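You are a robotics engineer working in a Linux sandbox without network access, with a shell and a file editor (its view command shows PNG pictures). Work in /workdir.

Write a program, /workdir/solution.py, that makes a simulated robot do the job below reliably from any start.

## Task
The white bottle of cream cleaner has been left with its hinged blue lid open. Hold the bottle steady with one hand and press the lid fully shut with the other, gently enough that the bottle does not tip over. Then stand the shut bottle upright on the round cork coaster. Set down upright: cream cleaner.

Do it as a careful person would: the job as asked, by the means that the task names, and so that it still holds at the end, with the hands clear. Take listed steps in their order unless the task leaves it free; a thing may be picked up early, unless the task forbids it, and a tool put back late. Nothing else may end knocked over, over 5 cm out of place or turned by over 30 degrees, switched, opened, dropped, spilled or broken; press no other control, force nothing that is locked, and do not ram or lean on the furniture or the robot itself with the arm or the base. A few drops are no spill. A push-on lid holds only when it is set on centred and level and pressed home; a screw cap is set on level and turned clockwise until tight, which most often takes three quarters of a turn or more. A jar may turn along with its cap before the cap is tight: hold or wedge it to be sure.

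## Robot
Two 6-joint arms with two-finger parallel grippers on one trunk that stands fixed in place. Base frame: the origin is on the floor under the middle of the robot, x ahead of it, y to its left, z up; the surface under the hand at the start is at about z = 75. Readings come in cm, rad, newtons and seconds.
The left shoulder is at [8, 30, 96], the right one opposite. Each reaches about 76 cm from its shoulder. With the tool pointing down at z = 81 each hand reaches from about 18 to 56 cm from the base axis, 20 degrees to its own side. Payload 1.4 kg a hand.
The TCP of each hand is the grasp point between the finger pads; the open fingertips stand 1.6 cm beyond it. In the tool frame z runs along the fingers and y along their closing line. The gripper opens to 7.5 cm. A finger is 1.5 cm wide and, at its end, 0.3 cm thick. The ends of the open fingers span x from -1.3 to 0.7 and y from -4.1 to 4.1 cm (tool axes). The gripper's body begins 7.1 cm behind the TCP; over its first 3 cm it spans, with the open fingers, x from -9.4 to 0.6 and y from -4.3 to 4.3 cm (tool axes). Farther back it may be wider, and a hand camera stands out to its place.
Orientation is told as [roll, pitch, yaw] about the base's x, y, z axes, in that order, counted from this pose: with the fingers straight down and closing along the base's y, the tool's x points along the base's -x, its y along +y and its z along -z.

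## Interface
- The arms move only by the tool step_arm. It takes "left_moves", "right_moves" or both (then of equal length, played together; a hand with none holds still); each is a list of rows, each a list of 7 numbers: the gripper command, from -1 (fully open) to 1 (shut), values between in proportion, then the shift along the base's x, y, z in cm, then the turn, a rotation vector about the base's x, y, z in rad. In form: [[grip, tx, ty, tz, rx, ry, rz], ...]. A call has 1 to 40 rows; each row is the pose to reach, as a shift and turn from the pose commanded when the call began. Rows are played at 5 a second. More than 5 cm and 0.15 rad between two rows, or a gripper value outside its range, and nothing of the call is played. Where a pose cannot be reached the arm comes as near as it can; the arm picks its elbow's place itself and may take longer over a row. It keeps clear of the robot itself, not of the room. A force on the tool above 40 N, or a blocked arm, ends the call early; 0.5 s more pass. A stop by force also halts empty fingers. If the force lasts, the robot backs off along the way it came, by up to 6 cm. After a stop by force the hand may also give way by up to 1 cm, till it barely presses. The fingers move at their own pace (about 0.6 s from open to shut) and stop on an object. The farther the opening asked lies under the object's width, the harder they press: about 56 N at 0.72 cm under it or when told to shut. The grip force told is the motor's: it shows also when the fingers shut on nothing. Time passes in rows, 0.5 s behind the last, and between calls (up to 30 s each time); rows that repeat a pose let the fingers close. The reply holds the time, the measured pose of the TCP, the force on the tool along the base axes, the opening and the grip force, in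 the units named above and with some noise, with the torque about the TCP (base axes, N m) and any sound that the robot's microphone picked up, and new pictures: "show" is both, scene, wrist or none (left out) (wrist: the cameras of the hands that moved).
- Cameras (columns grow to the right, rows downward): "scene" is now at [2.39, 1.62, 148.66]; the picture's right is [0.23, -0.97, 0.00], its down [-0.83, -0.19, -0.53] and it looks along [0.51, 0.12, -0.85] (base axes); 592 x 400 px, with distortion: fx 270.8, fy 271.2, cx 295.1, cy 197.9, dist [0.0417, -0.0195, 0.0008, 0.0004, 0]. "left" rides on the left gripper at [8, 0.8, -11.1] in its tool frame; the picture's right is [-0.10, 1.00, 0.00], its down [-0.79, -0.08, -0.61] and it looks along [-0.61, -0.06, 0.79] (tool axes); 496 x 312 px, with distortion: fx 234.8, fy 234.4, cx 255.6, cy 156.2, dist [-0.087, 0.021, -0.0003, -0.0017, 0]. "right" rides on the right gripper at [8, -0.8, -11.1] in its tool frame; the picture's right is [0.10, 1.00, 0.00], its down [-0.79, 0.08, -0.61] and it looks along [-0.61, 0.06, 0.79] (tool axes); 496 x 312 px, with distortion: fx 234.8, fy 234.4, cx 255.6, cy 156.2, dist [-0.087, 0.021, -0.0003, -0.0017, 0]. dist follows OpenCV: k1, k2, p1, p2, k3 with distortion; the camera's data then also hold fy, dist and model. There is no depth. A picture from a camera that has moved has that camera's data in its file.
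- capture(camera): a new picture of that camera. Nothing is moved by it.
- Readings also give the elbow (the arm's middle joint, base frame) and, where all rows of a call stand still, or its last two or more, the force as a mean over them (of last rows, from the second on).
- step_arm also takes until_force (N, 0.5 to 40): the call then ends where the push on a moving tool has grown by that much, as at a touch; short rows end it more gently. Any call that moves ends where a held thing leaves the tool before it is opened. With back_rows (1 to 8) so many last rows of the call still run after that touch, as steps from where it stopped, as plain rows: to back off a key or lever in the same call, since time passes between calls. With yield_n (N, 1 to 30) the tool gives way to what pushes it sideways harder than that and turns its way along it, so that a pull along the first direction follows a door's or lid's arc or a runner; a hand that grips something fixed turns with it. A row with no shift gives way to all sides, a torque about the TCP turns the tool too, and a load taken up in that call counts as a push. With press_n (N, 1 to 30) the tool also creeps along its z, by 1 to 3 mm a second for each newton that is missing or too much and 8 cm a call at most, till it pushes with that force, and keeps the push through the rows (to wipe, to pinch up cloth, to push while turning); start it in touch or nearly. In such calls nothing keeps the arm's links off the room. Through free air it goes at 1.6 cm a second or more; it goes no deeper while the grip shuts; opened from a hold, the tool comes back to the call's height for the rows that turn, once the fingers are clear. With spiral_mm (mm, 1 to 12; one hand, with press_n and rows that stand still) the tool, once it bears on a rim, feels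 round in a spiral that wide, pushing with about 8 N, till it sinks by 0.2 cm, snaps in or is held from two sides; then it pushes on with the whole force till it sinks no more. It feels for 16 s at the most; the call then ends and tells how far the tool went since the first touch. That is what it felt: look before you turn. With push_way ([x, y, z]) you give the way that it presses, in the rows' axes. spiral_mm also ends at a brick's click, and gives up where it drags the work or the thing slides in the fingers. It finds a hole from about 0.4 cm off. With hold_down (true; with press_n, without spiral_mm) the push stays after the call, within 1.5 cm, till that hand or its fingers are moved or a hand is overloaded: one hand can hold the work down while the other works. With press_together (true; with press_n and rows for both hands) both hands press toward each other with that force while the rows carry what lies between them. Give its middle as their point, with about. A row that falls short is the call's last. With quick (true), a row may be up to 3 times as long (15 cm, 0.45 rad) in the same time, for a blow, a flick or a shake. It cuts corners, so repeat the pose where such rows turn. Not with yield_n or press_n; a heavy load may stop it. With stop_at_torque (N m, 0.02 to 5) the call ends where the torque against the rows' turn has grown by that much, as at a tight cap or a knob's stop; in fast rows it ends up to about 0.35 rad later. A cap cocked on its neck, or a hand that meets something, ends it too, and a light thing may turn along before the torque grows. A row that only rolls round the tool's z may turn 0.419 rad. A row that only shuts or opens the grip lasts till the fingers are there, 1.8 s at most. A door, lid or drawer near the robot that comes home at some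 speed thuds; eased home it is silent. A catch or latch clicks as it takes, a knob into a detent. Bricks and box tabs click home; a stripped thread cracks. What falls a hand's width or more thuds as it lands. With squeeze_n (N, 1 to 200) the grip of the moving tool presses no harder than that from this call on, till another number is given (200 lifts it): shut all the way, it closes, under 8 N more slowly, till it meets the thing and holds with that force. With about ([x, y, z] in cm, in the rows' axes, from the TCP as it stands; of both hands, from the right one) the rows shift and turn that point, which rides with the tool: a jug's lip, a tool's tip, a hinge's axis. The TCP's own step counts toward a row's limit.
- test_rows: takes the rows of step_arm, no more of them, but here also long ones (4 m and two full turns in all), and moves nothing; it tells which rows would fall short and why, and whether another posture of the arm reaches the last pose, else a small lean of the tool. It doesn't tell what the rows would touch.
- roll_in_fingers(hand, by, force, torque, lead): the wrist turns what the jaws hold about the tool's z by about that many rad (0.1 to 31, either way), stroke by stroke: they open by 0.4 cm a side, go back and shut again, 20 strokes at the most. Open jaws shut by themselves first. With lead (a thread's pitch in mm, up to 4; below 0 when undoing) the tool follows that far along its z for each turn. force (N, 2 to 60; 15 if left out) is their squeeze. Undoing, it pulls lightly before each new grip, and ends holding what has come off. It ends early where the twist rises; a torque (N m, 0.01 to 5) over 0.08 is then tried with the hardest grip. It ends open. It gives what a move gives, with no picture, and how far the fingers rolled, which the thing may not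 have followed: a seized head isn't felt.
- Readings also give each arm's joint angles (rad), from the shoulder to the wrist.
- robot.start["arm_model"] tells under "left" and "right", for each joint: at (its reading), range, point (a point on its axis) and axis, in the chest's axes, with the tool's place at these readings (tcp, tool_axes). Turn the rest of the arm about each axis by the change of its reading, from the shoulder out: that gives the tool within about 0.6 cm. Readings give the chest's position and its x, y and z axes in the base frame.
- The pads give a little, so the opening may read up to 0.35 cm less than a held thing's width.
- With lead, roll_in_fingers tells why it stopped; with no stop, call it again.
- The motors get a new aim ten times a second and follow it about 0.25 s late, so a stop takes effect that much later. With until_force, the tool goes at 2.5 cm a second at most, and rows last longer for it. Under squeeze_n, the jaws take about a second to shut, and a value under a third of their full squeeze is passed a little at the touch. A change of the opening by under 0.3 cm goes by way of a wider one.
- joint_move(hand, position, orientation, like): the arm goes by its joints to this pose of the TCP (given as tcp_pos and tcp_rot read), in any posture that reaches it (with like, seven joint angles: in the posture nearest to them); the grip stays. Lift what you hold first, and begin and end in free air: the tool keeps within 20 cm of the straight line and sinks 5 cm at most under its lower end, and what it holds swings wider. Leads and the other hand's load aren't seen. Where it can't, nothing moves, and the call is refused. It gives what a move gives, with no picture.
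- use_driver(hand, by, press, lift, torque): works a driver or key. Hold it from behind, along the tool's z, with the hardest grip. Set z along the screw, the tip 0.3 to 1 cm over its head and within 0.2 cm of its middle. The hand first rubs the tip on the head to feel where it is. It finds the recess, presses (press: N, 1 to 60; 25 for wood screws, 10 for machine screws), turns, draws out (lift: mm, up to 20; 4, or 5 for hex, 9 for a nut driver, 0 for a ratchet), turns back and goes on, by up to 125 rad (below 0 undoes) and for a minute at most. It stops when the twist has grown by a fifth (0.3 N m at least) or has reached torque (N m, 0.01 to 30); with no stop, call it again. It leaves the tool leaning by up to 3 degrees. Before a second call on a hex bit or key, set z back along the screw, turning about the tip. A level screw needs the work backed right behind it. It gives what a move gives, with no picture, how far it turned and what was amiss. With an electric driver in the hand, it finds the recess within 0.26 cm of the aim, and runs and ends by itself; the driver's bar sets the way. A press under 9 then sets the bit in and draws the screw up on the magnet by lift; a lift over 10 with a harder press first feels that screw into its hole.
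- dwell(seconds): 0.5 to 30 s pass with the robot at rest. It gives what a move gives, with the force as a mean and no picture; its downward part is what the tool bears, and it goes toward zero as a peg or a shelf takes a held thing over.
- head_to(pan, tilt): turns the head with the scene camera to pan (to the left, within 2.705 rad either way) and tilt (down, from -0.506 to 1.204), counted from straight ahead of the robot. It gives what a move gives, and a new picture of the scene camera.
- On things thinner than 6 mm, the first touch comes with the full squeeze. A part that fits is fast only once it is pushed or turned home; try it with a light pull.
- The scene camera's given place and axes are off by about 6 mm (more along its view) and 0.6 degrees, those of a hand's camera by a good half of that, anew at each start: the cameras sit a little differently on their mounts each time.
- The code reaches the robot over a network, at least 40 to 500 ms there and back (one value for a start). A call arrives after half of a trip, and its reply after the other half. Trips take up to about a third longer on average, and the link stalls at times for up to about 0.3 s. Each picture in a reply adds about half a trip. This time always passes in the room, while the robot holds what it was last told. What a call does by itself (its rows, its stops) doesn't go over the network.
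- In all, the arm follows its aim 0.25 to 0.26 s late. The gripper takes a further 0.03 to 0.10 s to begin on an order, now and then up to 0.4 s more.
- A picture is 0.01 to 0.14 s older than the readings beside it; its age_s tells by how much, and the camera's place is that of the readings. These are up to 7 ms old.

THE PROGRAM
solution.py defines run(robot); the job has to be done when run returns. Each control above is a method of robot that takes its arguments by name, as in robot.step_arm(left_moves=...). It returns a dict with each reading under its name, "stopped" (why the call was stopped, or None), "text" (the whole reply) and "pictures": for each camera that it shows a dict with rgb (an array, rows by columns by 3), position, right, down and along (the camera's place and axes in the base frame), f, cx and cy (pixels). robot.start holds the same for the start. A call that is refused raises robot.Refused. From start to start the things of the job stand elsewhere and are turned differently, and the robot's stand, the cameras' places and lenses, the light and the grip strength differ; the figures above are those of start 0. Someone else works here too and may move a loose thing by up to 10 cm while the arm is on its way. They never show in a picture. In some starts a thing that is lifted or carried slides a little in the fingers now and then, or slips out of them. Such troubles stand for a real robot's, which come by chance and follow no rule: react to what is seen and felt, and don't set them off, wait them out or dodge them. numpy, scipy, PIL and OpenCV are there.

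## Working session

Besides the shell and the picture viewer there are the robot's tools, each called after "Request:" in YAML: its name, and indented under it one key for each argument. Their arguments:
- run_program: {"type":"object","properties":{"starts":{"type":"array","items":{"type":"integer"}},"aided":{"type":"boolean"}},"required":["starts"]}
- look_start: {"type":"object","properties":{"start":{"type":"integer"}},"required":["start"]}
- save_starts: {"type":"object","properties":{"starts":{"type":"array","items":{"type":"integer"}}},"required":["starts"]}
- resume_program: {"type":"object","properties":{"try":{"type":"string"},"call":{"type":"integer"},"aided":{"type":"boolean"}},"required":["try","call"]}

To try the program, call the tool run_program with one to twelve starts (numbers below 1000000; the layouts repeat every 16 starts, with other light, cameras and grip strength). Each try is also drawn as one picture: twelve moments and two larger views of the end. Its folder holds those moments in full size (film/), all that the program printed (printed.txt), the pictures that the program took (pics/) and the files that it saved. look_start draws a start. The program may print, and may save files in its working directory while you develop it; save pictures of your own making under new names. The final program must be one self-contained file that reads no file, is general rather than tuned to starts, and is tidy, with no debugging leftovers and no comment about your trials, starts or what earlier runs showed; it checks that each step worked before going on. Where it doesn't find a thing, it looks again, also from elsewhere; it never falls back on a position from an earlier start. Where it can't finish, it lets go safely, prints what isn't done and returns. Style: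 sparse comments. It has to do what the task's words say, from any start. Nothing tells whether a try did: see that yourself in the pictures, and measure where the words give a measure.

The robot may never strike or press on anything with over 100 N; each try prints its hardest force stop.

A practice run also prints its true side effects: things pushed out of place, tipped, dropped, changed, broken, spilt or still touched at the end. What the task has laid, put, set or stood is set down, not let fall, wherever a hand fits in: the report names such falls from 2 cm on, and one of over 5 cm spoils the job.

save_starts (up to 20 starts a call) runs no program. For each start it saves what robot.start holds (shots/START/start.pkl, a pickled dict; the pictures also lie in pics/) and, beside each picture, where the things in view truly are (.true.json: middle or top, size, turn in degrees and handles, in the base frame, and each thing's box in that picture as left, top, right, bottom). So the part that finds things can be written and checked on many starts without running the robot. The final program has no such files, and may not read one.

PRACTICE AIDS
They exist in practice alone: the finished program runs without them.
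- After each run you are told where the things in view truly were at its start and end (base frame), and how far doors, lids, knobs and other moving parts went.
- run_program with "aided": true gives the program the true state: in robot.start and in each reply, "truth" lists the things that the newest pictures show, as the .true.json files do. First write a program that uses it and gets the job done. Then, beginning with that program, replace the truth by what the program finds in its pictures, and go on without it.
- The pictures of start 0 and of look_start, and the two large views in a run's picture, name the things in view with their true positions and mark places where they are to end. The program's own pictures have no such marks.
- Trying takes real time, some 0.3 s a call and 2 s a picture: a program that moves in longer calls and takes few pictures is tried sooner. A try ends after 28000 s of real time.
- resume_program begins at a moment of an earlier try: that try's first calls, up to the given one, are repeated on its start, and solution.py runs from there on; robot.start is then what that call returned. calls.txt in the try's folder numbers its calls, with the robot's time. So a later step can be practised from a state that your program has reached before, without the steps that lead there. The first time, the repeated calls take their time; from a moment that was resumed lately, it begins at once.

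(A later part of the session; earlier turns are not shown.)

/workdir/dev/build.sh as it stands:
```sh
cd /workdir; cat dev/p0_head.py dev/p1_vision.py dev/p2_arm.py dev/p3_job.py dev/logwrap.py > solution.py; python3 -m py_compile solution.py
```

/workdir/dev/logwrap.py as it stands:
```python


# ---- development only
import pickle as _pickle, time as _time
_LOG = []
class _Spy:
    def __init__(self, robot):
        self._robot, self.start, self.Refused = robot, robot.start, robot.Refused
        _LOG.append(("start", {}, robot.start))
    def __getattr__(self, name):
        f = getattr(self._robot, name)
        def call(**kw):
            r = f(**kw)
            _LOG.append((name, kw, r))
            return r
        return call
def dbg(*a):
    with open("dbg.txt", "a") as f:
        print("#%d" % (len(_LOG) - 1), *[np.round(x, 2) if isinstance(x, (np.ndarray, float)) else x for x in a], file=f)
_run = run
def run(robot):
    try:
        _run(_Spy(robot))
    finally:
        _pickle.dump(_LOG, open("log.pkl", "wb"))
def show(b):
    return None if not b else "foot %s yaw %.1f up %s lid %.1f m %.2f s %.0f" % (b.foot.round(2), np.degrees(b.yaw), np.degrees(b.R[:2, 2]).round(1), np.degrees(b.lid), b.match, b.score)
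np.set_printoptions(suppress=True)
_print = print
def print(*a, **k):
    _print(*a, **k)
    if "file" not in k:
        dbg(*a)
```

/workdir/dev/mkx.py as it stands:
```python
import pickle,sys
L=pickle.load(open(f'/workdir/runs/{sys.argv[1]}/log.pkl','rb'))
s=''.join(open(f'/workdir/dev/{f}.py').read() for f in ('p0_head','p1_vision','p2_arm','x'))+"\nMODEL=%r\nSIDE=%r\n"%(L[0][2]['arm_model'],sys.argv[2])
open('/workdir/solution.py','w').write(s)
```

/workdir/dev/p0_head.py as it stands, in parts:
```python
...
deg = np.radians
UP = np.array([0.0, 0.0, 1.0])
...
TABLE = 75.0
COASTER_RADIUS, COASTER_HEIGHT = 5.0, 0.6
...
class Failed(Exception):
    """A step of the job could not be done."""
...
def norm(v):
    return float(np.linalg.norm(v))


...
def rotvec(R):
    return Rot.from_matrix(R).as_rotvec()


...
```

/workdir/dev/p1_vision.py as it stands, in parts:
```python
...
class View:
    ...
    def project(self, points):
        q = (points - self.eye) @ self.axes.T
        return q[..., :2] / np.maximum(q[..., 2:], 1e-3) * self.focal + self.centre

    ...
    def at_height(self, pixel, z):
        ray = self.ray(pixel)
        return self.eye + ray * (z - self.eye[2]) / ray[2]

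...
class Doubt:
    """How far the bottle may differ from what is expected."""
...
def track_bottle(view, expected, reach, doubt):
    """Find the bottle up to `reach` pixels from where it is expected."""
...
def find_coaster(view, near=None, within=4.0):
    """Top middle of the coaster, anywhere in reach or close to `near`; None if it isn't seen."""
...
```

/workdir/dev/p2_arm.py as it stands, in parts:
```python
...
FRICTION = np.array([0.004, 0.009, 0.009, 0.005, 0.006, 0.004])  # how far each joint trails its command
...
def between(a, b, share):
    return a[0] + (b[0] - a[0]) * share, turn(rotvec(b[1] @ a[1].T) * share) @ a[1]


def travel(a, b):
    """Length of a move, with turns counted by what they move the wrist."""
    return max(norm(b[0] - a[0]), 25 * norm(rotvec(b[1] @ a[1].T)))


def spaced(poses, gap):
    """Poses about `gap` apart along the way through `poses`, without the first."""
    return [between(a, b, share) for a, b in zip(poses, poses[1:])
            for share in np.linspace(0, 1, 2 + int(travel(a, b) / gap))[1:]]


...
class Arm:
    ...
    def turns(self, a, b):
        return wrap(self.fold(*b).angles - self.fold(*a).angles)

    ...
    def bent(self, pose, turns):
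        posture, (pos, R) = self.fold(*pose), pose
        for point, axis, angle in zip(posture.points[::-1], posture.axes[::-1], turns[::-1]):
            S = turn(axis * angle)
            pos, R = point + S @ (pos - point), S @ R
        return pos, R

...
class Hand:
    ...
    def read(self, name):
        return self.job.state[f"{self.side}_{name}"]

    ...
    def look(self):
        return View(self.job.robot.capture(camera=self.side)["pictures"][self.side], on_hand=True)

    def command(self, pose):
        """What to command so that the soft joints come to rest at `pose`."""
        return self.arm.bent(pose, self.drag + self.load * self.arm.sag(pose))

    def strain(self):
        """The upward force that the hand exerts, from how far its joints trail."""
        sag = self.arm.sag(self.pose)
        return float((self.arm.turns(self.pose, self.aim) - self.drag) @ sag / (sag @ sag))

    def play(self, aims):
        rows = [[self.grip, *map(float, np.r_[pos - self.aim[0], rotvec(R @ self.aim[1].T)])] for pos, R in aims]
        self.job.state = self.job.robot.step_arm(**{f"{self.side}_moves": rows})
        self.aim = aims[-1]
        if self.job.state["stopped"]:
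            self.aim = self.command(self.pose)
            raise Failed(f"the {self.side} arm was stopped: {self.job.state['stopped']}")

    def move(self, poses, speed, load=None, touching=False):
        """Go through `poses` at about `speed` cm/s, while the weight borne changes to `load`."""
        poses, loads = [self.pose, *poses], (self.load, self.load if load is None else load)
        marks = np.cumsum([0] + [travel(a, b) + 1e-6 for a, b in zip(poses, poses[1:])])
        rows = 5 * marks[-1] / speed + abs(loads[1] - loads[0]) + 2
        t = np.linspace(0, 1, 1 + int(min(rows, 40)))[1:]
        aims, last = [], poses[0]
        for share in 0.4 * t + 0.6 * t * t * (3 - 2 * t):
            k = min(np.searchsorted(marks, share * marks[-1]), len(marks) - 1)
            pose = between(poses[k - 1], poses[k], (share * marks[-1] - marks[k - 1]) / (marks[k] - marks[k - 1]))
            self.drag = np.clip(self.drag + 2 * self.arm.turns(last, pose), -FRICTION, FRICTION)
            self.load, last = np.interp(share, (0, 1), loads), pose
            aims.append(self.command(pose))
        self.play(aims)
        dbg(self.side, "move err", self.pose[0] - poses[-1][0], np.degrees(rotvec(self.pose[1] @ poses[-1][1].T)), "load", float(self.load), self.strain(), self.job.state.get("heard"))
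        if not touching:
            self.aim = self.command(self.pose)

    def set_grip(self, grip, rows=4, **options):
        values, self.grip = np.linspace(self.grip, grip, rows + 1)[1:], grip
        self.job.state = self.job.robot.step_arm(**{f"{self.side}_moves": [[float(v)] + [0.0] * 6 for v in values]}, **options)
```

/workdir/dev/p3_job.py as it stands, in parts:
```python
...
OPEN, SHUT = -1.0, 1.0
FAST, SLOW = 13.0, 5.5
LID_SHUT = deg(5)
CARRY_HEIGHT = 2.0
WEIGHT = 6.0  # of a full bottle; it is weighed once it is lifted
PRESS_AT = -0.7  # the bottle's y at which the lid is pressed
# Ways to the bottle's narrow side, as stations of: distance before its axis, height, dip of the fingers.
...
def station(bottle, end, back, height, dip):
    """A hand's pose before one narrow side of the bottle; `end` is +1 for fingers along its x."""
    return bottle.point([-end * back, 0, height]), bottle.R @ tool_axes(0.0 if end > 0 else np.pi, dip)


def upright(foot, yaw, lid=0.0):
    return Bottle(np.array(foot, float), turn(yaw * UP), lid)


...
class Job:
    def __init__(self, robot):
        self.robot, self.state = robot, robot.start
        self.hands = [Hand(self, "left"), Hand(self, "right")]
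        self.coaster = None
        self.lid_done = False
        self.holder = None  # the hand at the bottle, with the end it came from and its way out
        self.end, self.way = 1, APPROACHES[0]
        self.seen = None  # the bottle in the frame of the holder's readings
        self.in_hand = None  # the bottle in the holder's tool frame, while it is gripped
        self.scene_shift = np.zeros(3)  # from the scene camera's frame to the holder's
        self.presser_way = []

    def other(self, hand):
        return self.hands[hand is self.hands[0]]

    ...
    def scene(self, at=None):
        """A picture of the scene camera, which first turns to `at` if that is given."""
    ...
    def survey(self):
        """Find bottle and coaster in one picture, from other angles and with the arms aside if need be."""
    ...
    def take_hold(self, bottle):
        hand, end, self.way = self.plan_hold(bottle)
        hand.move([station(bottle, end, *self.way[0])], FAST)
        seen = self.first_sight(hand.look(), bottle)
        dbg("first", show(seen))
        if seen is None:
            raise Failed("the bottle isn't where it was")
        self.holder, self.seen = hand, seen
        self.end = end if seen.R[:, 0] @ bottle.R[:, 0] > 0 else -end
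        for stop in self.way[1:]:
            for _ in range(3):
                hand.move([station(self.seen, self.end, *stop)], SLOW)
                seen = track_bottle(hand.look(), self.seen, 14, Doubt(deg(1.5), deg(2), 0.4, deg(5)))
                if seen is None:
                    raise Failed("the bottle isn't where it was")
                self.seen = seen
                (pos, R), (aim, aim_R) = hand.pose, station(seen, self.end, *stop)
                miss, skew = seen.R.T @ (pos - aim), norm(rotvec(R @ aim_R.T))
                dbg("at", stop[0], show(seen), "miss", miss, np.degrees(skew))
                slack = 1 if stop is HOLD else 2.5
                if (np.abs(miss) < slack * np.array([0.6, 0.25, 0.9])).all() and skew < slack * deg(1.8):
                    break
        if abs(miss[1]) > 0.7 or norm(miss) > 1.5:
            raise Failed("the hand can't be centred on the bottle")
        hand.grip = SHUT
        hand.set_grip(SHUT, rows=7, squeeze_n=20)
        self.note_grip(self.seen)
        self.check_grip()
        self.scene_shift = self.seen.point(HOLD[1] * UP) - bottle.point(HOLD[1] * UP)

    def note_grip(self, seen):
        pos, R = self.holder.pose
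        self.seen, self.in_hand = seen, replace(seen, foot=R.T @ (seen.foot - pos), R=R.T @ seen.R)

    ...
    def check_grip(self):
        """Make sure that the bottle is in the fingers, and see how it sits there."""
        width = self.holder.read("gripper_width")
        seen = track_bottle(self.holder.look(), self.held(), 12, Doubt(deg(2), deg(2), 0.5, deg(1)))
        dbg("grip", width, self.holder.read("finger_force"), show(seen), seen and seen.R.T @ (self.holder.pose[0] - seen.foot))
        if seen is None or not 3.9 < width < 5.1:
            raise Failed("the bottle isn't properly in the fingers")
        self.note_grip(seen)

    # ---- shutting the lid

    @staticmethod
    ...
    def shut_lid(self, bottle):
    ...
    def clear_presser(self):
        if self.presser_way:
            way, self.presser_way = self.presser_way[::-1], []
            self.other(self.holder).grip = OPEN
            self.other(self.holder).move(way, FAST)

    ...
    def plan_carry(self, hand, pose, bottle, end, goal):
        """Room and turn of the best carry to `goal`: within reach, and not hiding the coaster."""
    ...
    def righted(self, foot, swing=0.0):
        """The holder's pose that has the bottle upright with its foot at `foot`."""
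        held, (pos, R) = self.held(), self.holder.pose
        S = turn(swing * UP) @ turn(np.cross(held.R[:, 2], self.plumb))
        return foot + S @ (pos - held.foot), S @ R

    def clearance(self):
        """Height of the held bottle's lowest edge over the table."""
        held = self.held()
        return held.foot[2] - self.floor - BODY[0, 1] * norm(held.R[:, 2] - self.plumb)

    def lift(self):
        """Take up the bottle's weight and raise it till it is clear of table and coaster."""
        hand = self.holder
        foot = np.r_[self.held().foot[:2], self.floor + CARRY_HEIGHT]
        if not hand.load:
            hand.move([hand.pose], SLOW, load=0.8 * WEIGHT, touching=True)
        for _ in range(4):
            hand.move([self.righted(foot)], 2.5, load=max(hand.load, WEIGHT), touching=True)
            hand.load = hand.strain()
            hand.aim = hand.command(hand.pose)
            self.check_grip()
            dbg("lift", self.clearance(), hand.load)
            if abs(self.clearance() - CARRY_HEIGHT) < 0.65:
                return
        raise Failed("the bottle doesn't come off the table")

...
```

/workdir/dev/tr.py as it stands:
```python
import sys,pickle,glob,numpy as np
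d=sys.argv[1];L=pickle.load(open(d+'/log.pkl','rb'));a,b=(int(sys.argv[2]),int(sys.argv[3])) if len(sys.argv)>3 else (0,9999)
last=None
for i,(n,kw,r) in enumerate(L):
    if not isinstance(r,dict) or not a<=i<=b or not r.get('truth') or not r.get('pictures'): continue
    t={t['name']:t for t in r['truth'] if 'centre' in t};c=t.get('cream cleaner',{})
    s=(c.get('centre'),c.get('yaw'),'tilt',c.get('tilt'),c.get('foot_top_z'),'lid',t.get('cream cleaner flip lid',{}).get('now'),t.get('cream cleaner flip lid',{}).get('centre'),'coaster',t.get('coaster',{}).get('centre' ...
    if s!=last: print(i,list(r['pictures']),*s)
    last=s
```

Request:
resume_program:
  try: "007_start6"
  call: 34
  aided: true

```text
start 6: the program crashed; ended at 63 s after 1 calls; force stops 0; side effects: none; picture: runs/016_start6/film.png
truly, at the start (base frame, cm): cream cleaner middle [46.6, -1.5, 85.3], turned 72.0 degrees; cream cleaner flip lid middle [44.7, -0.9, 97.7], turned to 80.0 degrees (shut 0.0, open 150.0); coaster top [51.4, 12.5, 75.6], turned -98.0 degrees; mug middle [61.5, -30.0, 79.7], turned -125.0 degrees; coaster middle [51.4, 12.5, 75.3], turned -98.0 degrees; sundries drawer middle [49.7, -35.2, 63.8], slid to 0.0 (shut 0.0, open 31.0); cutlery drawer middle [49.7, 23.5, 63.8], slid to 0.0 (shut 0.0, open 31.0); tea bag middle [62.5, -46.5, 76.1]; saucer middle [62.5, -46.5, 76.0], turned -90.0 degrees; sugar bowl lid middle [62.0, -63.5, 82.6], turned -90.0 degrees; sugar bowl middle [62.0, -63.5, 78.2], turned -90.0 degrees; white tray middle [77.6, 47.9, 75.8], turned -87.0 degrees; face cloth middle [77.4, 49.3, 76.4], its own corners [[63.9, 44.6, 77.3], [64.1, 53.7, 77.3], [90.3, 53.6, 77.0], [90.0, 44.4, 76.7]], 36% lying open
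truly, at the end (base frame, cm): cream cleaner middle [48.9, 5.2, 85.6], turned 71.0 degrees; cream cleaner flip lid middle [48.5, 3.9, 96.2], turned to -0.0 degrees (shut 0.0, open 150.0); coaster top [51.4, 12.5, 75.6], turned -98.0 degrees; mug middle [61.5, -30.0, 79.7], turned -125.0 degrees; coaster middle [51.4, 12.5, 75.3], turned -98.0 degrees; cutlery drawer middle [49.7, 23.5, 63.8], slid to 0.0 (shut 0.0, open 31.0); tea bag middle [62.5, -46.5, 76.1]; saucer middle [62.5, -46.5, 76.0], turned -90.0 degrees; sundries drawer middle [49.7, -35.2, 63.8], slid to 0.0 (shut 0.0, open 31.0)
truly, parts that move: cream cleaner flip lid turns from 0 (shut) to 150 (open) degrees: 80 at the start, -0 to 80 on the way, -0 at the end; sundries drawer slides from 0 (shut) to 310 (open) mm: 0 at the start, 0 to 0 on the way, 0 at the end; cutlery drawer slides from 0 (shut) to 310 (open) mm: 0 at the start, 0 to 0 on the way, 0 at the end
Traceback (most recent call last):
  File "solution.py", line 987, in run
    _run(_Spy(robot))
    ~~~~^^^^^^^^^^^^^
  File "solution.py", line 955, in run
    if job.attempt():
       ~~~~~~~~~~~^^
  File "solution.py", line 940, in attempt
    bottle = self.survey()
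  File "solution.py", line 624, in survey
    view = self.scene(np.array([x, y, TABLE + 5]))
  File "solution.py", line 612, in scene
    sight = at - np.array(self.robot.start["pictures"]["scene"]["position"])
                          ~~~~~~~~~~~~~~~~~~~~~~~~~~~~^^^^^^^^^
KeyError: 'scene'
```

```bash
cd /workdir && python dev/mkx.py 007_start6 right && tail -c 300 solution.py
```

```text
0, 0.0, 0.0], [-0.0025, 1.0, 0.0], [-0.0025, 1.0, 0.0], [-1.0, -0.0025, -0.0061], [0.006, 0.0047, -1.0]], 'slides': [False, False, False, False, False, False, False], 'tcp': [39.84, -29.85, -7.57], 'tool_axes': [[-1.0, -0.0067, -0.0061], [-0.0068, 1.0, 0.0046], [0.006, 0.0047, -1.0]]}}
SIDE='right'
```

Request:
resume_program:
  try: "007_start6"
  call: 34

```text
start 6: the program ran to its end; ended at 121 s after 37 calls; force stops 0; side effects: cream cleaner is still touched; picture: runs/017_start6/film.png
truly, at the start (base frame, cm): cream cleaner middle [46.6, -1.5, 85.3], turned 72.0 degrees; cream cleaner flip lid middle [44.7, -0.9, 97.7], turned to 80.0 degrees (shut 0.0, open 150.0); coaster top [51.4, 12.5, 75.6], turned -98.0 degrees; mug middle [61.5, -30.0, 79.7], turned -125.0 degrees; coaster middle [51.4, 12.5, 75.3], turned -98.0 degrees; sundries drawer middle [49.7, -35.2, 63.8], slid to 0.0 (shut 0.0, open 31.0); cutlery drawer middle [49.7, 23.5, 63.8], slid to 0.0 (shut 0.0, open 31.0); tea bag middle [62.5, -46.5, 76.1]; saucer middle [62.5, -46.5, 76.0], turned -90.0 degrees; sugar bowl lid middle [62.0, -63.5, 82.6], turned -90.0 degrees; sugar bowl middle [62.0, -63.5, 78.2], turned -90.0 degrees; white tray middle [77.6, 47.9, 75.8], turned -87.0 degrees; face cloth middle [77.4, 49.3, 76.4], its own corners [[63.9, 44.6, 77.3],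 [64.1, 53.7, 77.3], [90.3, 53.6, 77.0], [90.0, 44.4, 76.7]], 36% lying open
truly, at the end (base frame, cm): cream cleaner middle [46.4, 4.3, 89.7], turned 69.0 degrees; cream cleaner flip lid middle [47.6, 5.6, 100.4], turned to -0.0 degrees (shut 0.0, open 150.0); coaster top [51.4, 12.5, 75.6], turned -98.0 degrees; coaster middle [51.4, 12.5, 75.3], turned -98.0 degrees; cutlery drawer middle [49.7, 23.5, 63.8], slid to 0.0 (shut 0.0, open 31.0); bottle cap middle [82.4, -8.9, 95.5], turned 162.0 degrees; water bottle middle [82.4, -8.9, 85.4], turned 162.0 degrees; mug middle [61.5, -30.0, 79.7], turned -125.0 degrees; kettle lid middle [84.1, 19.7, 92.5], turned -13.0 degrees; steel kettle middle [86.6, 19.2, 85.2], turned -13.0 degrees; kettle base middle [83.9, 19.8, 76.1], turned -13.0 degrees
truly, parts that move: cream cleaner flip lid turns from 0 (shut) to 150 (open) degrees: 80 at the start, -0 to 80 on the way, -0 at the end; sundries drawer slides from 0 (shut) to 310 (open) mm: 0 at the start, 0 to 0 on the way, 0 at the end; cutlery drawer slides from 0 (shut) to 310 (open) mm: 0 at the start, 0 to 0 on the way, 0 at the end
7 -14.7   5.9] lead 4.11 0.176 [-0.023 -0.018 -0.129  0.043] Fz -4.4  
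pitch+hold 4 dt 0.6 [-15.7 -14.7   5.9] lead 4.05 0.176 [-0.023 -0.015 -0.133  0.042] Fz -3.9  
pitch+hold 5 dt 0.6 [-15.7 -14.7   5.8] lead 4.17 0.180 [-0.022 -0.018 -0.133  0.043] Fz -3.8  
pitch+hold 6 dt 0.6 [-15.6 -14.6   5.8] lead 4.13 0.177 [-0.027 -0.016 -0.129  0.045] Fz -3.7  
pitch+hold 7 dt 0.6 [-15.6 -14.6   5.8] lead 4.14 0.180 [-0.028 -0.013 -0.134  0.039] Fz -2.7  
fwd+hold 0 dt 0.6 [-14.8 -13.7   5. ] lead 5.09 0.197 [-0.022 -0.039 -0.133  0.036] Fz -6.0  
  up+hold 0 dt 0.7 [-14.6 -13.6   5.3] lead 5.09 0.190 [-0.037 -0.037 -0.112  0.032] Fz -9.5  
fwd+hold 1 dt 0.5 [-13.3 -12.5   5.6] lead 4.85 0.182 [-0.024 -0.036 -0.119  0.027] Fz -5.0  
  up+hold 1 dt 0.7 [-13.3 -12.5   5.6] lead 5.25 0.193 [-0.037 -0.036 -0.119  0.025] Fz -10.1  
fwd+hold 2 dt 0.6 [-11.9 -11.2   6. ] lead 4.86 0.179 [-0.027 -0.034 -0.117  0.031] Fz -5.7  
  up+hold 2 dt 0.6 [-11.9 -11.2   5.8] lead 5.36 0.193 [-0.037 -0.035 -0.12   0.03 ] Fz -8.3  
fwd+hold 3 dt 0.6 [-10.5 -10.    6.4] lead 4.84 0.176 [-0.026 -0.033 -0.115  0.027] Fz -5.8  
  up+hold 3 dt 0.7 [-10.5 -10.    6.3] lead 5.29 0.190 [-0.036 -0.033 -0.119  0.027] Fz -8.1  
fwd+hold 4 dt 0.6 [-9.1 -8.8  6.6] lead 4.99 0.178 [-0.03  -0.031 -0.115  0.027] Fz -6.7  
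  up+hold 4 dt 0.6 [-9.2 -8.9  6.3] lead 5.67 0.196 [-0.038 -0.038 -0.118  0.029] Fz -8.4  
fwd+hold 5 dt 0.6 [-7.6 -7.7  6.8] lead 5.18 0.179 [-0.034 -0.031 -0.113  0.023] Fz -6.1  
  up+hold 5 dt 0.6 [-7.7 -7.7  6.6] lead 5.76 0.195 [-0.043 -0.034 -0.118  0.021] Fz -7.7  
fwd+hold 6 dt 0.7 [-6.4 -6.5  7.1] lead 5.29 0.182 [-0.029 -0.034 -0.118  0.023] Fz -6.4  
  up+hold 6 dt 0.6 [-6.4 -6.5  7. ] lead 5.78 0.195 [-0.037 -0.036 -0.121  0.025] Fz -7.2  
fwd+hold 7 dt 0.6 [-5.  -5.3  7.3] lead 5.45 0.183 [-0.03  -0.036 -0.114  0.023] Fz -6.1  
  up+hold 7 dt 0.6 [-5.1 -5.4  7.3] lead 5.92 0.194 [-0.038 -0.039 -0.115  0.023] Fz -8.2  
fwd+hold 8 dt 0.6 [-3.7 -4.2  7.5] lead 5.65 0.186 [-0.03  -0.038 -0.116  0.023] Fz -7.1  
  up+hold 8 dt 0.6 [-3.7 -4.2  7.4] lead 6.20 0.200 [-0.039 -0.04  -0.119  0.023] Fz -7.9  
fwd+hold 9 dt 0.6 [-2.4 -2.8  7.9] lead 5.65 0.186 [-0.031 -0.034 -0.12   0.026] Fz -7.0  
  up+hold 9 dt 0.6 [-2.4 -2.8  7.9] lead 6.10 0.199 [-0.038 -0.033 -0.127  0.024] Fz -7.2  
fwd+hold 10 dt 0.6 [-1.1 -1.6  8. ] lead 5.96 0.193 [-0.032 -0.036 -0.123  0.025] Fz -7.3  
  up+hold 10 dt 1.2 [-2.4 -2.8  3. ] lead 11.63 0.382 [-0.07  -0.061 -0.248  0.04 ] Fz -5.1 STOP
```

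```bash
cd /workdir && cat runs/007_start1/printed.txt | cut -c1-190 | sed -n '1,200p' | grep -n -A14 "after" | head -60; python - <<'EOF'
import pickle,numpy as np
L=pickle.load(open('runs/007_start1/log.pkl','rb'))
for i,(n,kw,r) in enumerate(L[:45]):
    if n=='step_arm' and 'left_moves' in kw:
        print(i,len(kw['left_moves']),np.round(kw['left_moves'][-1],2),{k:v for k,v in kw.items() if 'moves' not in k},'t',r['time_s'],r['left_tcp_pos'],r['left_gripper_width'],r['left_finger_force'],r.get('heard'),r['stopped'])
EOF
python dev/tr.py runs/007_start1 20 45
```

```text
1 12 [-1.000e+00 -4.050e+00  3.190e+00  1.068e+01 -0.000e+00 -7.800e-01
  1.000e-02] {} t 3.1 [35.84, 33.08, 99.99] 7.5 0.1 None None
4 17 [-1.000e+00 -3.170e+00 -3.942e+01 -4.100e+00  0.000e+00 -2.100e-01
  1.000e-02] {} t 13.5 [32.62, -6.32, 96.09] 7.5 0.0 None None
6 6 [-1.    0.64 -1.21 -3.44 -0.09 -0.18  0.02] {} t 18.9 [33.35, -7.61, 92.94] 7.5 0.1 None None
8 9 [-1.    6.98 -0.13 -4.76 -0.01 -0.14  0.  ] {} t 21.8 [40.06, -7.5, 87.83] 7.5 0.1 None None
10 2 [-1.    0.03  0.84  1.26 -0.02 -0.03  0.02] {} t 23.3 [40.11, -7.08, 88.13] 7.5 0.0 None None
12 2 [-1.   -0.11  0.45  0.33 -0.    0.    0.02] {} t 24.9 [40.06, -6.65, 88.51] 7.5 0.1 None None
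14 7 [1. 0. 0. 0. 0. 0. 0.] {'squeeze_n': 20} t 29.3 [40.04, -6.76, 88.8] 4.54 20.3 None None
32 3 [1. 0. 0. 0. 0. 0. 0.] {'squeeze_n': 35} t 54.7 [39.97, -6.79, 88.79] 4.51 29.4 None None
33 6 [ 1.    0.65 -0.95  3.33 -0.12 -0.07  0.02] {} t 56.6 [40.03, -6.78, 89.04] 4.51 29.5 None None
34 6 [ 1.    0.28 -0.54  3.45 -0.04 -0.02  0.01] {} t 59.0 [40.88, -7.27, 94.05] 4.07 29.6 None None
36 14 [ 1.    0.93 -1.04 -5.72  0.09  0.08 -0.01] {} t 63.1 [42.37, -8.41, 93.65] 4.07 29.6 None None
37 20 [ 1.   -1.03  0.48 -6.31  0.1   0.11 -0.02] {} t 67.8 [43.11, -8.62, 93.27] 4.01 26.3 None None
38 6 [-1.  0.  0.  0.  0.  0.  0.] {} t 70.5 [41.32, -8.63, 84.78] 7.5 0.1 None None
40 20 [ -1.   -13.14  -0.51  12.07  -0.03   0.27  -0.04] {} t 75.7 [28.14, -8.8, 95.27] 7.5 0.1 None None
41 19 [-1.    8.16 42.13  4.2   0.09  0.2  -0.05] {} t 80.2 [36.08, 33.15, 100.16] 7.5 0.1 None None
20 ['right'] [42.1, -5.6, 85.3] 180.0 tilt 1 [75.0, 95.6] lid 80.0 [42.1, -7.5, 97.8] coaster [38.5, 5.4, 75.3]
22 ['right'] [42.1, -5.6, 85.3] 180.0 tilt 1 [75.0, 95.6] lid 16.1 [42.1, -5.6, 96.6] coaster [38.5, 5.4, 75.3]
29 ['right'] [42.1, -5.6, 85.3] 180.0 tilt 1 [75.0, 95.6] lid -0.0 [42.1, -5.4, 96.1] coaster [38.5, 5.4, 75.3]
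35 ['left'] [42.0, -6.5, 85.3] -179.0 tilt 2 [75.0, 95.7] lid 0.8 [42.0, -6.0, 96.1] coaster [38.5, 5.4, 75.3]
39 ['left'] [43.2, -8.0, 85.3] -176.0 tilt 0 [75.0, 95.5] lid -0.0 [43.2, -7.9, 96.0] coaster [38.5, 5.4, 75.3]
```

```bash
cd /workdir && cp dev/p3_job.py dev/p3_job_old.py && cp dev/p2_arm.py dev/p2_arm_old.py && python - <<'EOF'
s=open('dev/p2_arm.py').read()
i=s.index('    def strain(self):')
s=s[:i]+'''    def strain(self):
        """The upward force that the hand exerts, from how far its joints trail."""
        sag = self.arm.sag(self.pose)
        return float((self.arm.turns(self.pose, self.aim) - self.drag) @ sag / (sag @ sag))

    def play(self, aims):
        aims = spaced([self.aim, *aims], 3.6)
        for part in (aims[k:k + 40] for k in range(0, len(aims), 40)):
            rows = [[self.grip, *map(float, np.r_[pos - self.aim[0], rotvec(R @ self.aim[1].T)])] for pos, R in part]
            self.job.state = self.job.robot.step_arm(**{f"{self.side}_moves": rows})
            self.aim = part[-1]
            if self.job.state["stopped"]:
                self.load, self.aim = 0.0, self.pose
                raise Failed(f"the {self.side} arm was {self.job.state['stopped']}")

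    def move(self, poses, speed, loads=None, touching=False):
        """Go through `poses` at about `speed` cm/s in one call, bearing `loads` there."""
        poses, loads = [self.pose, *poses], [self.load, *(loads or [self.load] * len(poses))]
        marks = np.cumsum([0] + [travel(a, b) + 1e-6 for a, b in zip(poses, poses[1:])])
        marks += 0.7 * np.cumsum(np.abs(np.diff(loads, prepend=loads[0])))
        t = np.linspace(0, 1, 1 + int(min(5 * marks[-1] / speed + 2, 38)))[1:]
        aims, last = [], poses[0]
        for mark in marks[-1] * (0.4 * t + 0.6 * t * t * (3 - 2 * t)):
            k = min(np.searchsorted(marks, mark), len(marks) - 1)
            pose = between(poses[k - 1], poses[k], (mark - marks[k - 1]) / (marks[k] - marks[k - 1]))
            self.drag = np.clip(self.drag + 2 * self.arm.turns(last, pose), -FRICTION, FRICTION)
            self.load, last = np.interp(mark, marks, loads), pose
            aims.append(self.command(pose))
        self.play(aims)
        dbg(self.side, "move err", self.pose[0] - poses[-1][0], np.degrees(rotvec(self.pose[1] @ poses[-1][1].T)), "load", float(self.load), self.strain(), "lead", norm(self.aim[0] - self.pose[0]), self.job.state.get("heard"))
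        self.load = self.strain() if loads[-1] else 0.0
        if not touching:
            self.aim = self.command(self.pose)

    def relax(self):
        """Stop pulling at what the hand holds."""
        self.load = self.strain()
        self.move([self.pose], 3.0, [0.0])

    def set_grip(self, grip, rows=4, **options):
        values, self.grip = np.linspace(self.grip, grip, rows + 1)[1:], grip
        rows = [[float(value)] + [0.0] * 6 for value in [*values, grip]]
        self.job.state = self.job.robot.step_arm(**{f"{self.side}_moves": rows}, **options)
'''
open('dev/p2_arm.py','w').write(s)

s=open('dev/p3_job.py').read()
s=s.replace('''CARRY_HEIGHT = 2.0
WEIGHT = 6.0  # of a full bottle; it is weighed once it is lifted
''','''GRIP = 1 - 2 * 4.1 / 7.5  # firm on the body, but too wide to catch the cap if the bottle slips
CARRY_HEIGHT = 2.6
WEIGHT = 6.6  # of the full bottle, N
MOST_SAG = 4.2  # an arm that rests much farther under its command counts as blocked
CENTRED = 0.8
''')
s=s.replace('''        hand.grip = SHUT
        hand.set_grip(SHUT, rows=7, squeeze_n=20)
        self.note_grip(self.seen)
''','''        hand.set_grip(GRIP, rows=7, squeeze_n=35)
        self.floor = self.seen.foot[2]
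        self.note_grip(self.seen)
''')
s=s.replace('''        width = self.holder.read("gripper_width")
        seen = track_bottle(self.holder.look(), self.held(), 12, Doubt(deg(2), deg(2), 0.5, deg(1)))
        dbg("grip", width, self.holder.read("finger_force"), show(seen), seen and seen.R.T @ (self.holder.pose[0] - seen.foot))
        if seen is None or not 3.9 < width < 5.1:
            raise Failed("the bottle isn't properly in the fingers")
        self.note_grip(seen)
''','''        width = self.holder.read("gripper_width")
        dbg("width", width, self.holder.read("finger_force"))
        if not 4.3 < width < 5.1:
            raise Failed("the bottle isn't in the fingers")
        seen = track_bottle(self.holder.look(), self.held(), 24, Doubt(deg(2), deg(2), 1.0, deg(1)))
        dbg("grip", show(seen), seen and seen.R.T @ (self.holder.pose[0] - seen.foot))
        if seen:
            self.note_grip(seen)
''')
i=s.index('    def lift(self):')
s=s[:i]+'''    def sight_coaster(self):
        """The coaster's place in the holder's frame, from a picture that also shows the held bottle."""
        held = self.held()
        height = max(held.foot[2] - self.floor - (0.5 if self.holder.load else 0), 0)
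        expected = upright(np.r_[(held.foot - self.scene_shift)[:2], TABLE + height], held.yaw)
        view = self.scene((expected.foot + self.coaster) / 2 + 8 * UP)
        bottle = track_bottle(view, expected, 14, Doubt(deg(2.5), deg(4), 1.5, deg(1)))
        if bottle:
            self.scene_shift = held.foot - view.at_height(view.project(bottle.foot), expected.foot[2])
        coaster = find_coaster(view, self.coaster)
        if coaster is None:
            coaster = find_coaster(view)
        if coaster is None:
            coaster = find_coaster(view, self.coaster, 11)
        dbg("sight", show(bottle), coaster, "expected", expected.foot)
        if coaster is None:
            raise Failed("the coaster isn't where it was")
        self.coaster = coaster
        return np.r_[(coaster + self.scene_shift)[:2], self.floor + COASTER_HEIGHT]

    def way_to(self, goal):
        """The holder's poses, a short leg apart, that carry the bottle from where it is to over `goal`."""
        hand, held = self.holder, self.held()
        far = norm((goal - held.foot)[:2]) > 3
        room, swing = self.plan_carry(hand, hand.pose, held, self.end, goal) if far else (1, 0.0)
        dbg("carry plan", room, np.degrees(swing))
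        if room < 0.3:
            raise Failed("the coaster is out of this hand's reach")
        shares = np.linspace(0, 1, 2 + int(max(norm(goal - held.foot) / 5, abs(swing) / deg(25))))
        feet = held.foot + np.outer(shares, goal - held.foot)
        feet[:, 2] = self.floor + CARRY_HEIGHT
        return [self.righted(foot, share * swing) for foot, share in zip(feet, shares)]

    def can_rest(self, pose):
        arm = self.holder.arm
        return norm(arm.bent(pose, WEIGHT * arm.sag(pose))[0] - pose[0]) < self.most_sag

    def go_along(self, way, down=None):
        """Carry the bottle along `way`, taking up its weight first; with `down`, stand it that much lower."""
        hand = self.holder
        load = hand.load or WEIGHT
        way = way if hand.load else [hand.pose, *way]
        if down is None:
            hand.move(way, SLOW, [load] * len(way))
        else:
            last = way[-1][0] - down * UP, way[-1][1]
            hand.move([*way, last, last], SLOW if len(way) > 3 else 3.5, [load] * (len(way) + 1) + [0.0], touching=True)
            hand.relax()
        self.check_grip()
        dbg("clearance", self.clearance())

    def carry(self, goal):
        """Carry the bottle to the coaster, halting to check wherever the loaded arm can rest."""
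        hand = self.holder
        for _ in range(16):
            way = self.way_to(goal)
            if self.clearance() > COASTER_HEIGHT + 0.9 and hand.load:
                way = way[1:]
            halt = next((k for k, pose in enumerate(way) if self.can_rest(pose)), None)
            if halt is None or hand.load and norm((goal - self.held().foot)[:2]) < 0.5:
                break
            self.go_along(way[:halt + 1])
            if norm((goal - self.held().foot)[:2]) < 2:
                goal = self.sight_coaster()
        self.go_along(way, down=CARRY_HEIGHT - COASTER_HEIGHT)

    def deliver(self):
        self.check_grip()
        start = self.held()
        self.floor, self.plumb, self.origin = start.foot[2], start.R[:, 2], start.foot
        for tries in range(4):
            goal = self.sight_coaster()
            miss = norm((goal - self.held().foot)[:2])
            dbg("miss", miss)
            if miss < CENTRED + 0.2 * tries:
                return
            self.carry(goal)
        raise Failed("the bottle doesn't come to stand in the coaster's middle")

    # ---- letting go

    def withdraw(self):
        """From wherever the job stands: set the bottle down, let go of it and take both hands home."""
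        hand = self.holder
        if hand:
            self.clear_presser()
            if self.in_hand:
                gripped = hand.read("gripper_width") > 4.3
                if gripped and hand.load:
                    self.go_along(self.way_to(self.origin), down=CARRY_HEIGHT)
                elif hand.load:
                    hand.relax()
                held = self.held()
                self.seen = held if gripped else upright(np.r_[hand.pose[0][:2], self.floor], held.yaw)
                dbg("before opening", show(track_bottle(hand.look(), self.seen, 40, Doubt(deg(5), deg(4), 0.7, deg(1)))))
                hand.set_grip(OPEN, rows=6)
                self.in_hand = None
                self.seen = track_bottle(hand.look(), self.seen, 30, Doubt(deg(2), deg(3), 0.7, deg(1))) or self.seen
                dbg("released", show(self.seen))
            back, _, height = self.seen.R.T @ (hand.pose[0] - self.seen.foot) * [-self.end, 1, 1]
            self.holder = None
            way = [station(self.seen, self.end, b, max(h, height), dip) for b, h, dip in self.way[::-1] if b > back + 2]
            if way:
                hand.move(way, SLOW)
        for hand in self.hands:
            if travel(hand.pose, hand.home) > 3:
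                hand.move([(np.r_[hand.pose[0][:2], max(hand.pose[0][2], hand.home[0][2] - 3)], hand.pose[1]), hand.home], FAST)

    def attempt(self):
        """One round of the job; True when there was nothing left to do."""
        bottle = self.survey()
        if self.lid_done and norm((bottle.foot - self.coaster)[:2]) < 1.5:
            return True
        self.take_hold(bottle)
        if not self.lid_done:
            self.shut_lid(bottle)
        self.deliver()
        return False


def run(robot):
    job = Job(robot)
    for _ in range(6):
        try:
            job.withdraw()
            if job.attempt():
                print("Done: the lid is shut and the bottle stands on the coaster.")
                return
        except (Failed, robot.Refused) as trouble:
            print("Trouble:", trouble)
    job.withdraw()
'''
s=s.replace("        self.presser_way = []\n\n    def other","        self.presser_way = []\n        self.most_sag = MOST_SAG\n\n    def other")
open('dev/p3_job.py','w').write(s)
EOF
sh dev/build.sh && python -c "import solution"
```

```text
(no output)
```

Request:
run_program:
  starts: [1,6,12]
  aided: true

```text
start 1: the program ran to its end; ended at 108 s after 62 calls; force stops 0; side effects: none; picture: runs/018_start1/film.png
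truly, at the start (base frame, cm): cream cleaner middle [42.1, -5.8, 85.3], turned -180.0 degrees; cream cleaner flip lid middle [42.1, -7.8, 97.7], turned to 80.0 degrees (shut 0.0, open 150.0); coaster top [38.5, 5.4, 75.6], turned -162.0 degrees; mug middle [56.5, -40.0, 79.7], turned -125.0 degrees; coaster middle [38.5, 5.4, 75.3], turned -162.0 degrees; sundries drawer middle [44.7, -45.2, 63.8], slid to 0.0 (shut 0.0, open 31.0); cutlery drawer middle [44.7, 13.5, 63.8], slid to 0.0 (shut 0.0, open 31.0); tea bag middle [57.5, -56.5, 76.1]; saucer middle [57.5, -56.5, 76.0], turned -90.0 degrees; face cloth middle [72.4, 39.3, 76.4], its own corners [[58.9, 34.6, 77.3], [59.1, 43.7, 77.3], [85.3, 43.6, 77.0], [85.0, 34.4, 76.7]], 36% lying open; white tray middle [72.6, 37.9, 75.8], turned -87.0 degrees; water bottle middle [77.4, -18.9, 85.4], turned 162.0 degrees; bottle cap middle [77.4, -18.9, 95.5], turned 162.0 degrees; kettle lid middle [79.1, 9.7, 92.5], turned -13.0 degrees
truly, at the end (base frame, cm): cream cleaner middle [38.4, 5.4, 85.8], turned -100.0 degrees; cream cleaner flip lid middle [38.3, 5.4, 96.6], turned to -0.0 degrees (shut 0.0, open 150.0); mug middle [56.5, -40.0, 79.7], turned -125.0 degrees; coaster middle [38.5, 5.4, 75.3], turned -162.0 degrees; sundries drawer middle [44.7, -45.2, 63.8], slid to 0.0 (shut 0.0, open 31.0); cutlery drawer middle [44.7, 13.5, 63.8], slid to 0.0 (shut 0.0, open 31.0); tea bag middle [57.5, -56.5, 76.1]; saucer middle [57.5, -56.5, 76.0], turned -90.0 degrees; face cloth middle [72.4, 39.3, 76.4], its own corners [[58.9, 34.6, 77.3], [59.1, 43.7, 77.3], [85.3, 43.6, 77.0], [85.0, 34.4, 76.7]], 36% lying open; white tray middle [72.6, 37.9, 75.8], turned -87.0 degrees; bottle cap middle [77.4,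 -18.9, 95.5], turned 162.0 degrees
truly, parts that move: cream cleaner flip lid turns from 0 (shut) to 150 (open) degrees: 80 at the start, -0 to 80 on the way, -0 at the end; sundries drawer slides from 0 (shut) to 310 (open) mm: 0 at the start, 0 to 0 on the way, 0 at the end; cutlery drawer slides from 0 (shut) to 310 (open) mm: 0 at the start, 0 to 0 on the way, 0 at the end
Trouble: the coaster isn't where it was
Done: the lid is shut and the bottle stands on the coaster.

start 6: the program ran to its end; ended at 79 s after 44 calls; force stops 0; side effects: none; picture: runs/018_start6/film.png
truly, at the start (base frame, cm): cream cleaner middle [46.6, -1.5, 85.3], turned 72.0 degrees; cream cleaner flip lid middle [44.7, -0.9, 97.7], turned to 80.0 degrees (shut 0.0, open 150.0); coaster top [51.4, 12.5, 75.6], turned -98.0 degrees; mug middle [61.5, -30.0, 79.7], turned -125.0 degrees; coaster middle [51.4, 12.5, 75.3], turned -98.0 degrees; sundries drawer middle [49.7, -35.2, 63.8], slid to 0.0 (shut 0.0, open 31.0); cutlery drawer middle [49.7, 23.5, 63.8], slid to 0.0 (shut 0.0, open 31.0); tea bag middle [62.5, -46.5, 76.1]; saucer middle [62.5, -46.5, 76.0], turned -90.0 degrees; sugar bowl lid middle [62.0, -63.5, 82.6], turned -90.0 degrees; sugar bowl middle [62.0, -63.5, 78.2], turned -90.0 degrees; white tray middle [77.6, 47.9, 75.8], turned -87.0 degrees; face cloth middle [77.4, 49.3, 76.4], its own corners [[63.9, 44.6, 77.3], [64.1, 53.7, 77.3], [90.3, 53.6, 77.0], [90.0, 44.4, 76.7]], 36% lying open
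truly, at the end (base frame, cm): cream cleaner middle [51.8, 12.9, 85.8], turned 70.0 degrees; cream cleaner flip lid middle [51.9, 12.9, 96.6], turned to -0.0 degrees (shut 0.0, open 150.0); coaster top [51.4, 12.6, 75.6], turned -98.0 degrees; mug middle [61.5, -30.0, 79.7], turned -125.0 degrees; coaster middle [51.4, 12.6, 75.3], turned -98.0 degrees; tea bag middle [62.5, -46.5, 76.1]; saucer middle [62.5, -46.5, 76.0], turned -90.0 degrees; sundries drawer middle [49.7, -35.2, 63.8], slid to 0.0 (shut 0.0, open 31.0); cutlery drawer middle [49.7, 23.5, 63.8], slid to 0.0 (shut 0.0, open 31.0); sugar bowl lid middle [62.0, -63.5, 82.6], turned -90.0 degrees
truly, parts that move: cream cleaner flip lid turns from 0 (shut) to 150 (open) degrees: 80 at the start, -0 to 80 on the way, -0 at the end; sundries drawer slides from 0 (shut) to 310 (open) mm: 0 at the start, 0 to 0 on the way, 0 at the end; cutlery drawer slides from 0 (shut) to 310 (open) mm: 0 at the start, 0 to 0 on the way, 0 at the end; kettle switch turns from 0 (shut) to 14 (open) degrees: 0 at the start, 0 to 0 on the way, 0 at the end
Done: the lid is shut and the bottle stands on the coaster.

start 12: the program ran to its end; ended at 66 s after 36 calls; force stops 0; side effects: none; picture: runs/018_start12/film.png
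truly, at the start (base frame, cm): cream cleaner middle [55.2, -6.3, 85.3], turned 25.0 degrees; cream cleaner flip lid middle [54.4, -4.5, 97.7], turned to 80.0 degrees (shut 0.0, open 150.0); coaster top [69.3, 3.0, 75.6], turned -137.0 degrees; mug middle [47.0, -40.0, 79.7], turned -170.0 degrees; tea bag middle [36.1, -52.3, 76.1]; sundries drawer middle [35.0, -35.3, 63.8], slid to 0.0 (shut 0.0, open 31.0); saucer middle [36.1, -52.3, 76.0], turned -135.0 degrees; water bottle middle [76.7, -39.8, 85.4], turned 117.0 degrees; bottle cap middle [76.7, -39.8, 95.5], turned 117.0 degrees; coaster middle [69.3, 3.0, 75.3], turned -137.0 degrees
truly, at the end (base frame, cm): cream cleaner middle [69.1, 3.0, 85.8], turned 35.0 degrees; cream cleaner flip lid middle [69.1, 3.0, 96.6], turned to -0.0 degrees (shut 0.0, open 150.0); coaster top [69.3, 3.0, 75.6], turned -137.0 degrees; mug middle [47.0, -40.0, 79.7], turned -170.0 degrees; tea bag middle [36.1, -52.3, 76.1]; saucer middle [36.1, -52.3, 76.0], turned -135.0 degrees; sundries drawer middle [35.0, -35.3, 63.8], slid to 0.0 (shut 0.0, open 31.0); sugar bowl lid middle [23.7, -64.0, 82.6], turned -135.0 degrees; sugar bowl middle [23.7, -64.0, 78.2], turned -135.0 degrees; bottle cap middle [76.7, -39.8, 95.5], turned 117.0 degrees; water bottle middle [76.7, -39.8, 85.4], turned 117.0 degrees
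truly, parts that move: cream cleaner flip lid turns from 0 (shut) to 150 (open) degrees: 80 at the start, -0 to 80 on the way, -0 at the end; sundries drawer slides from 0 (shut) to 310 (open) mm: 0 at the start, 0 to 0 on the way, 0 at the end; cutlery drawer slides from 0 (shut) to 310 (open) mm: 0 at the start, 0 to 0 on the way, 0 at the end
Done: the lid is shut and the bottle stands on the coaster.
```

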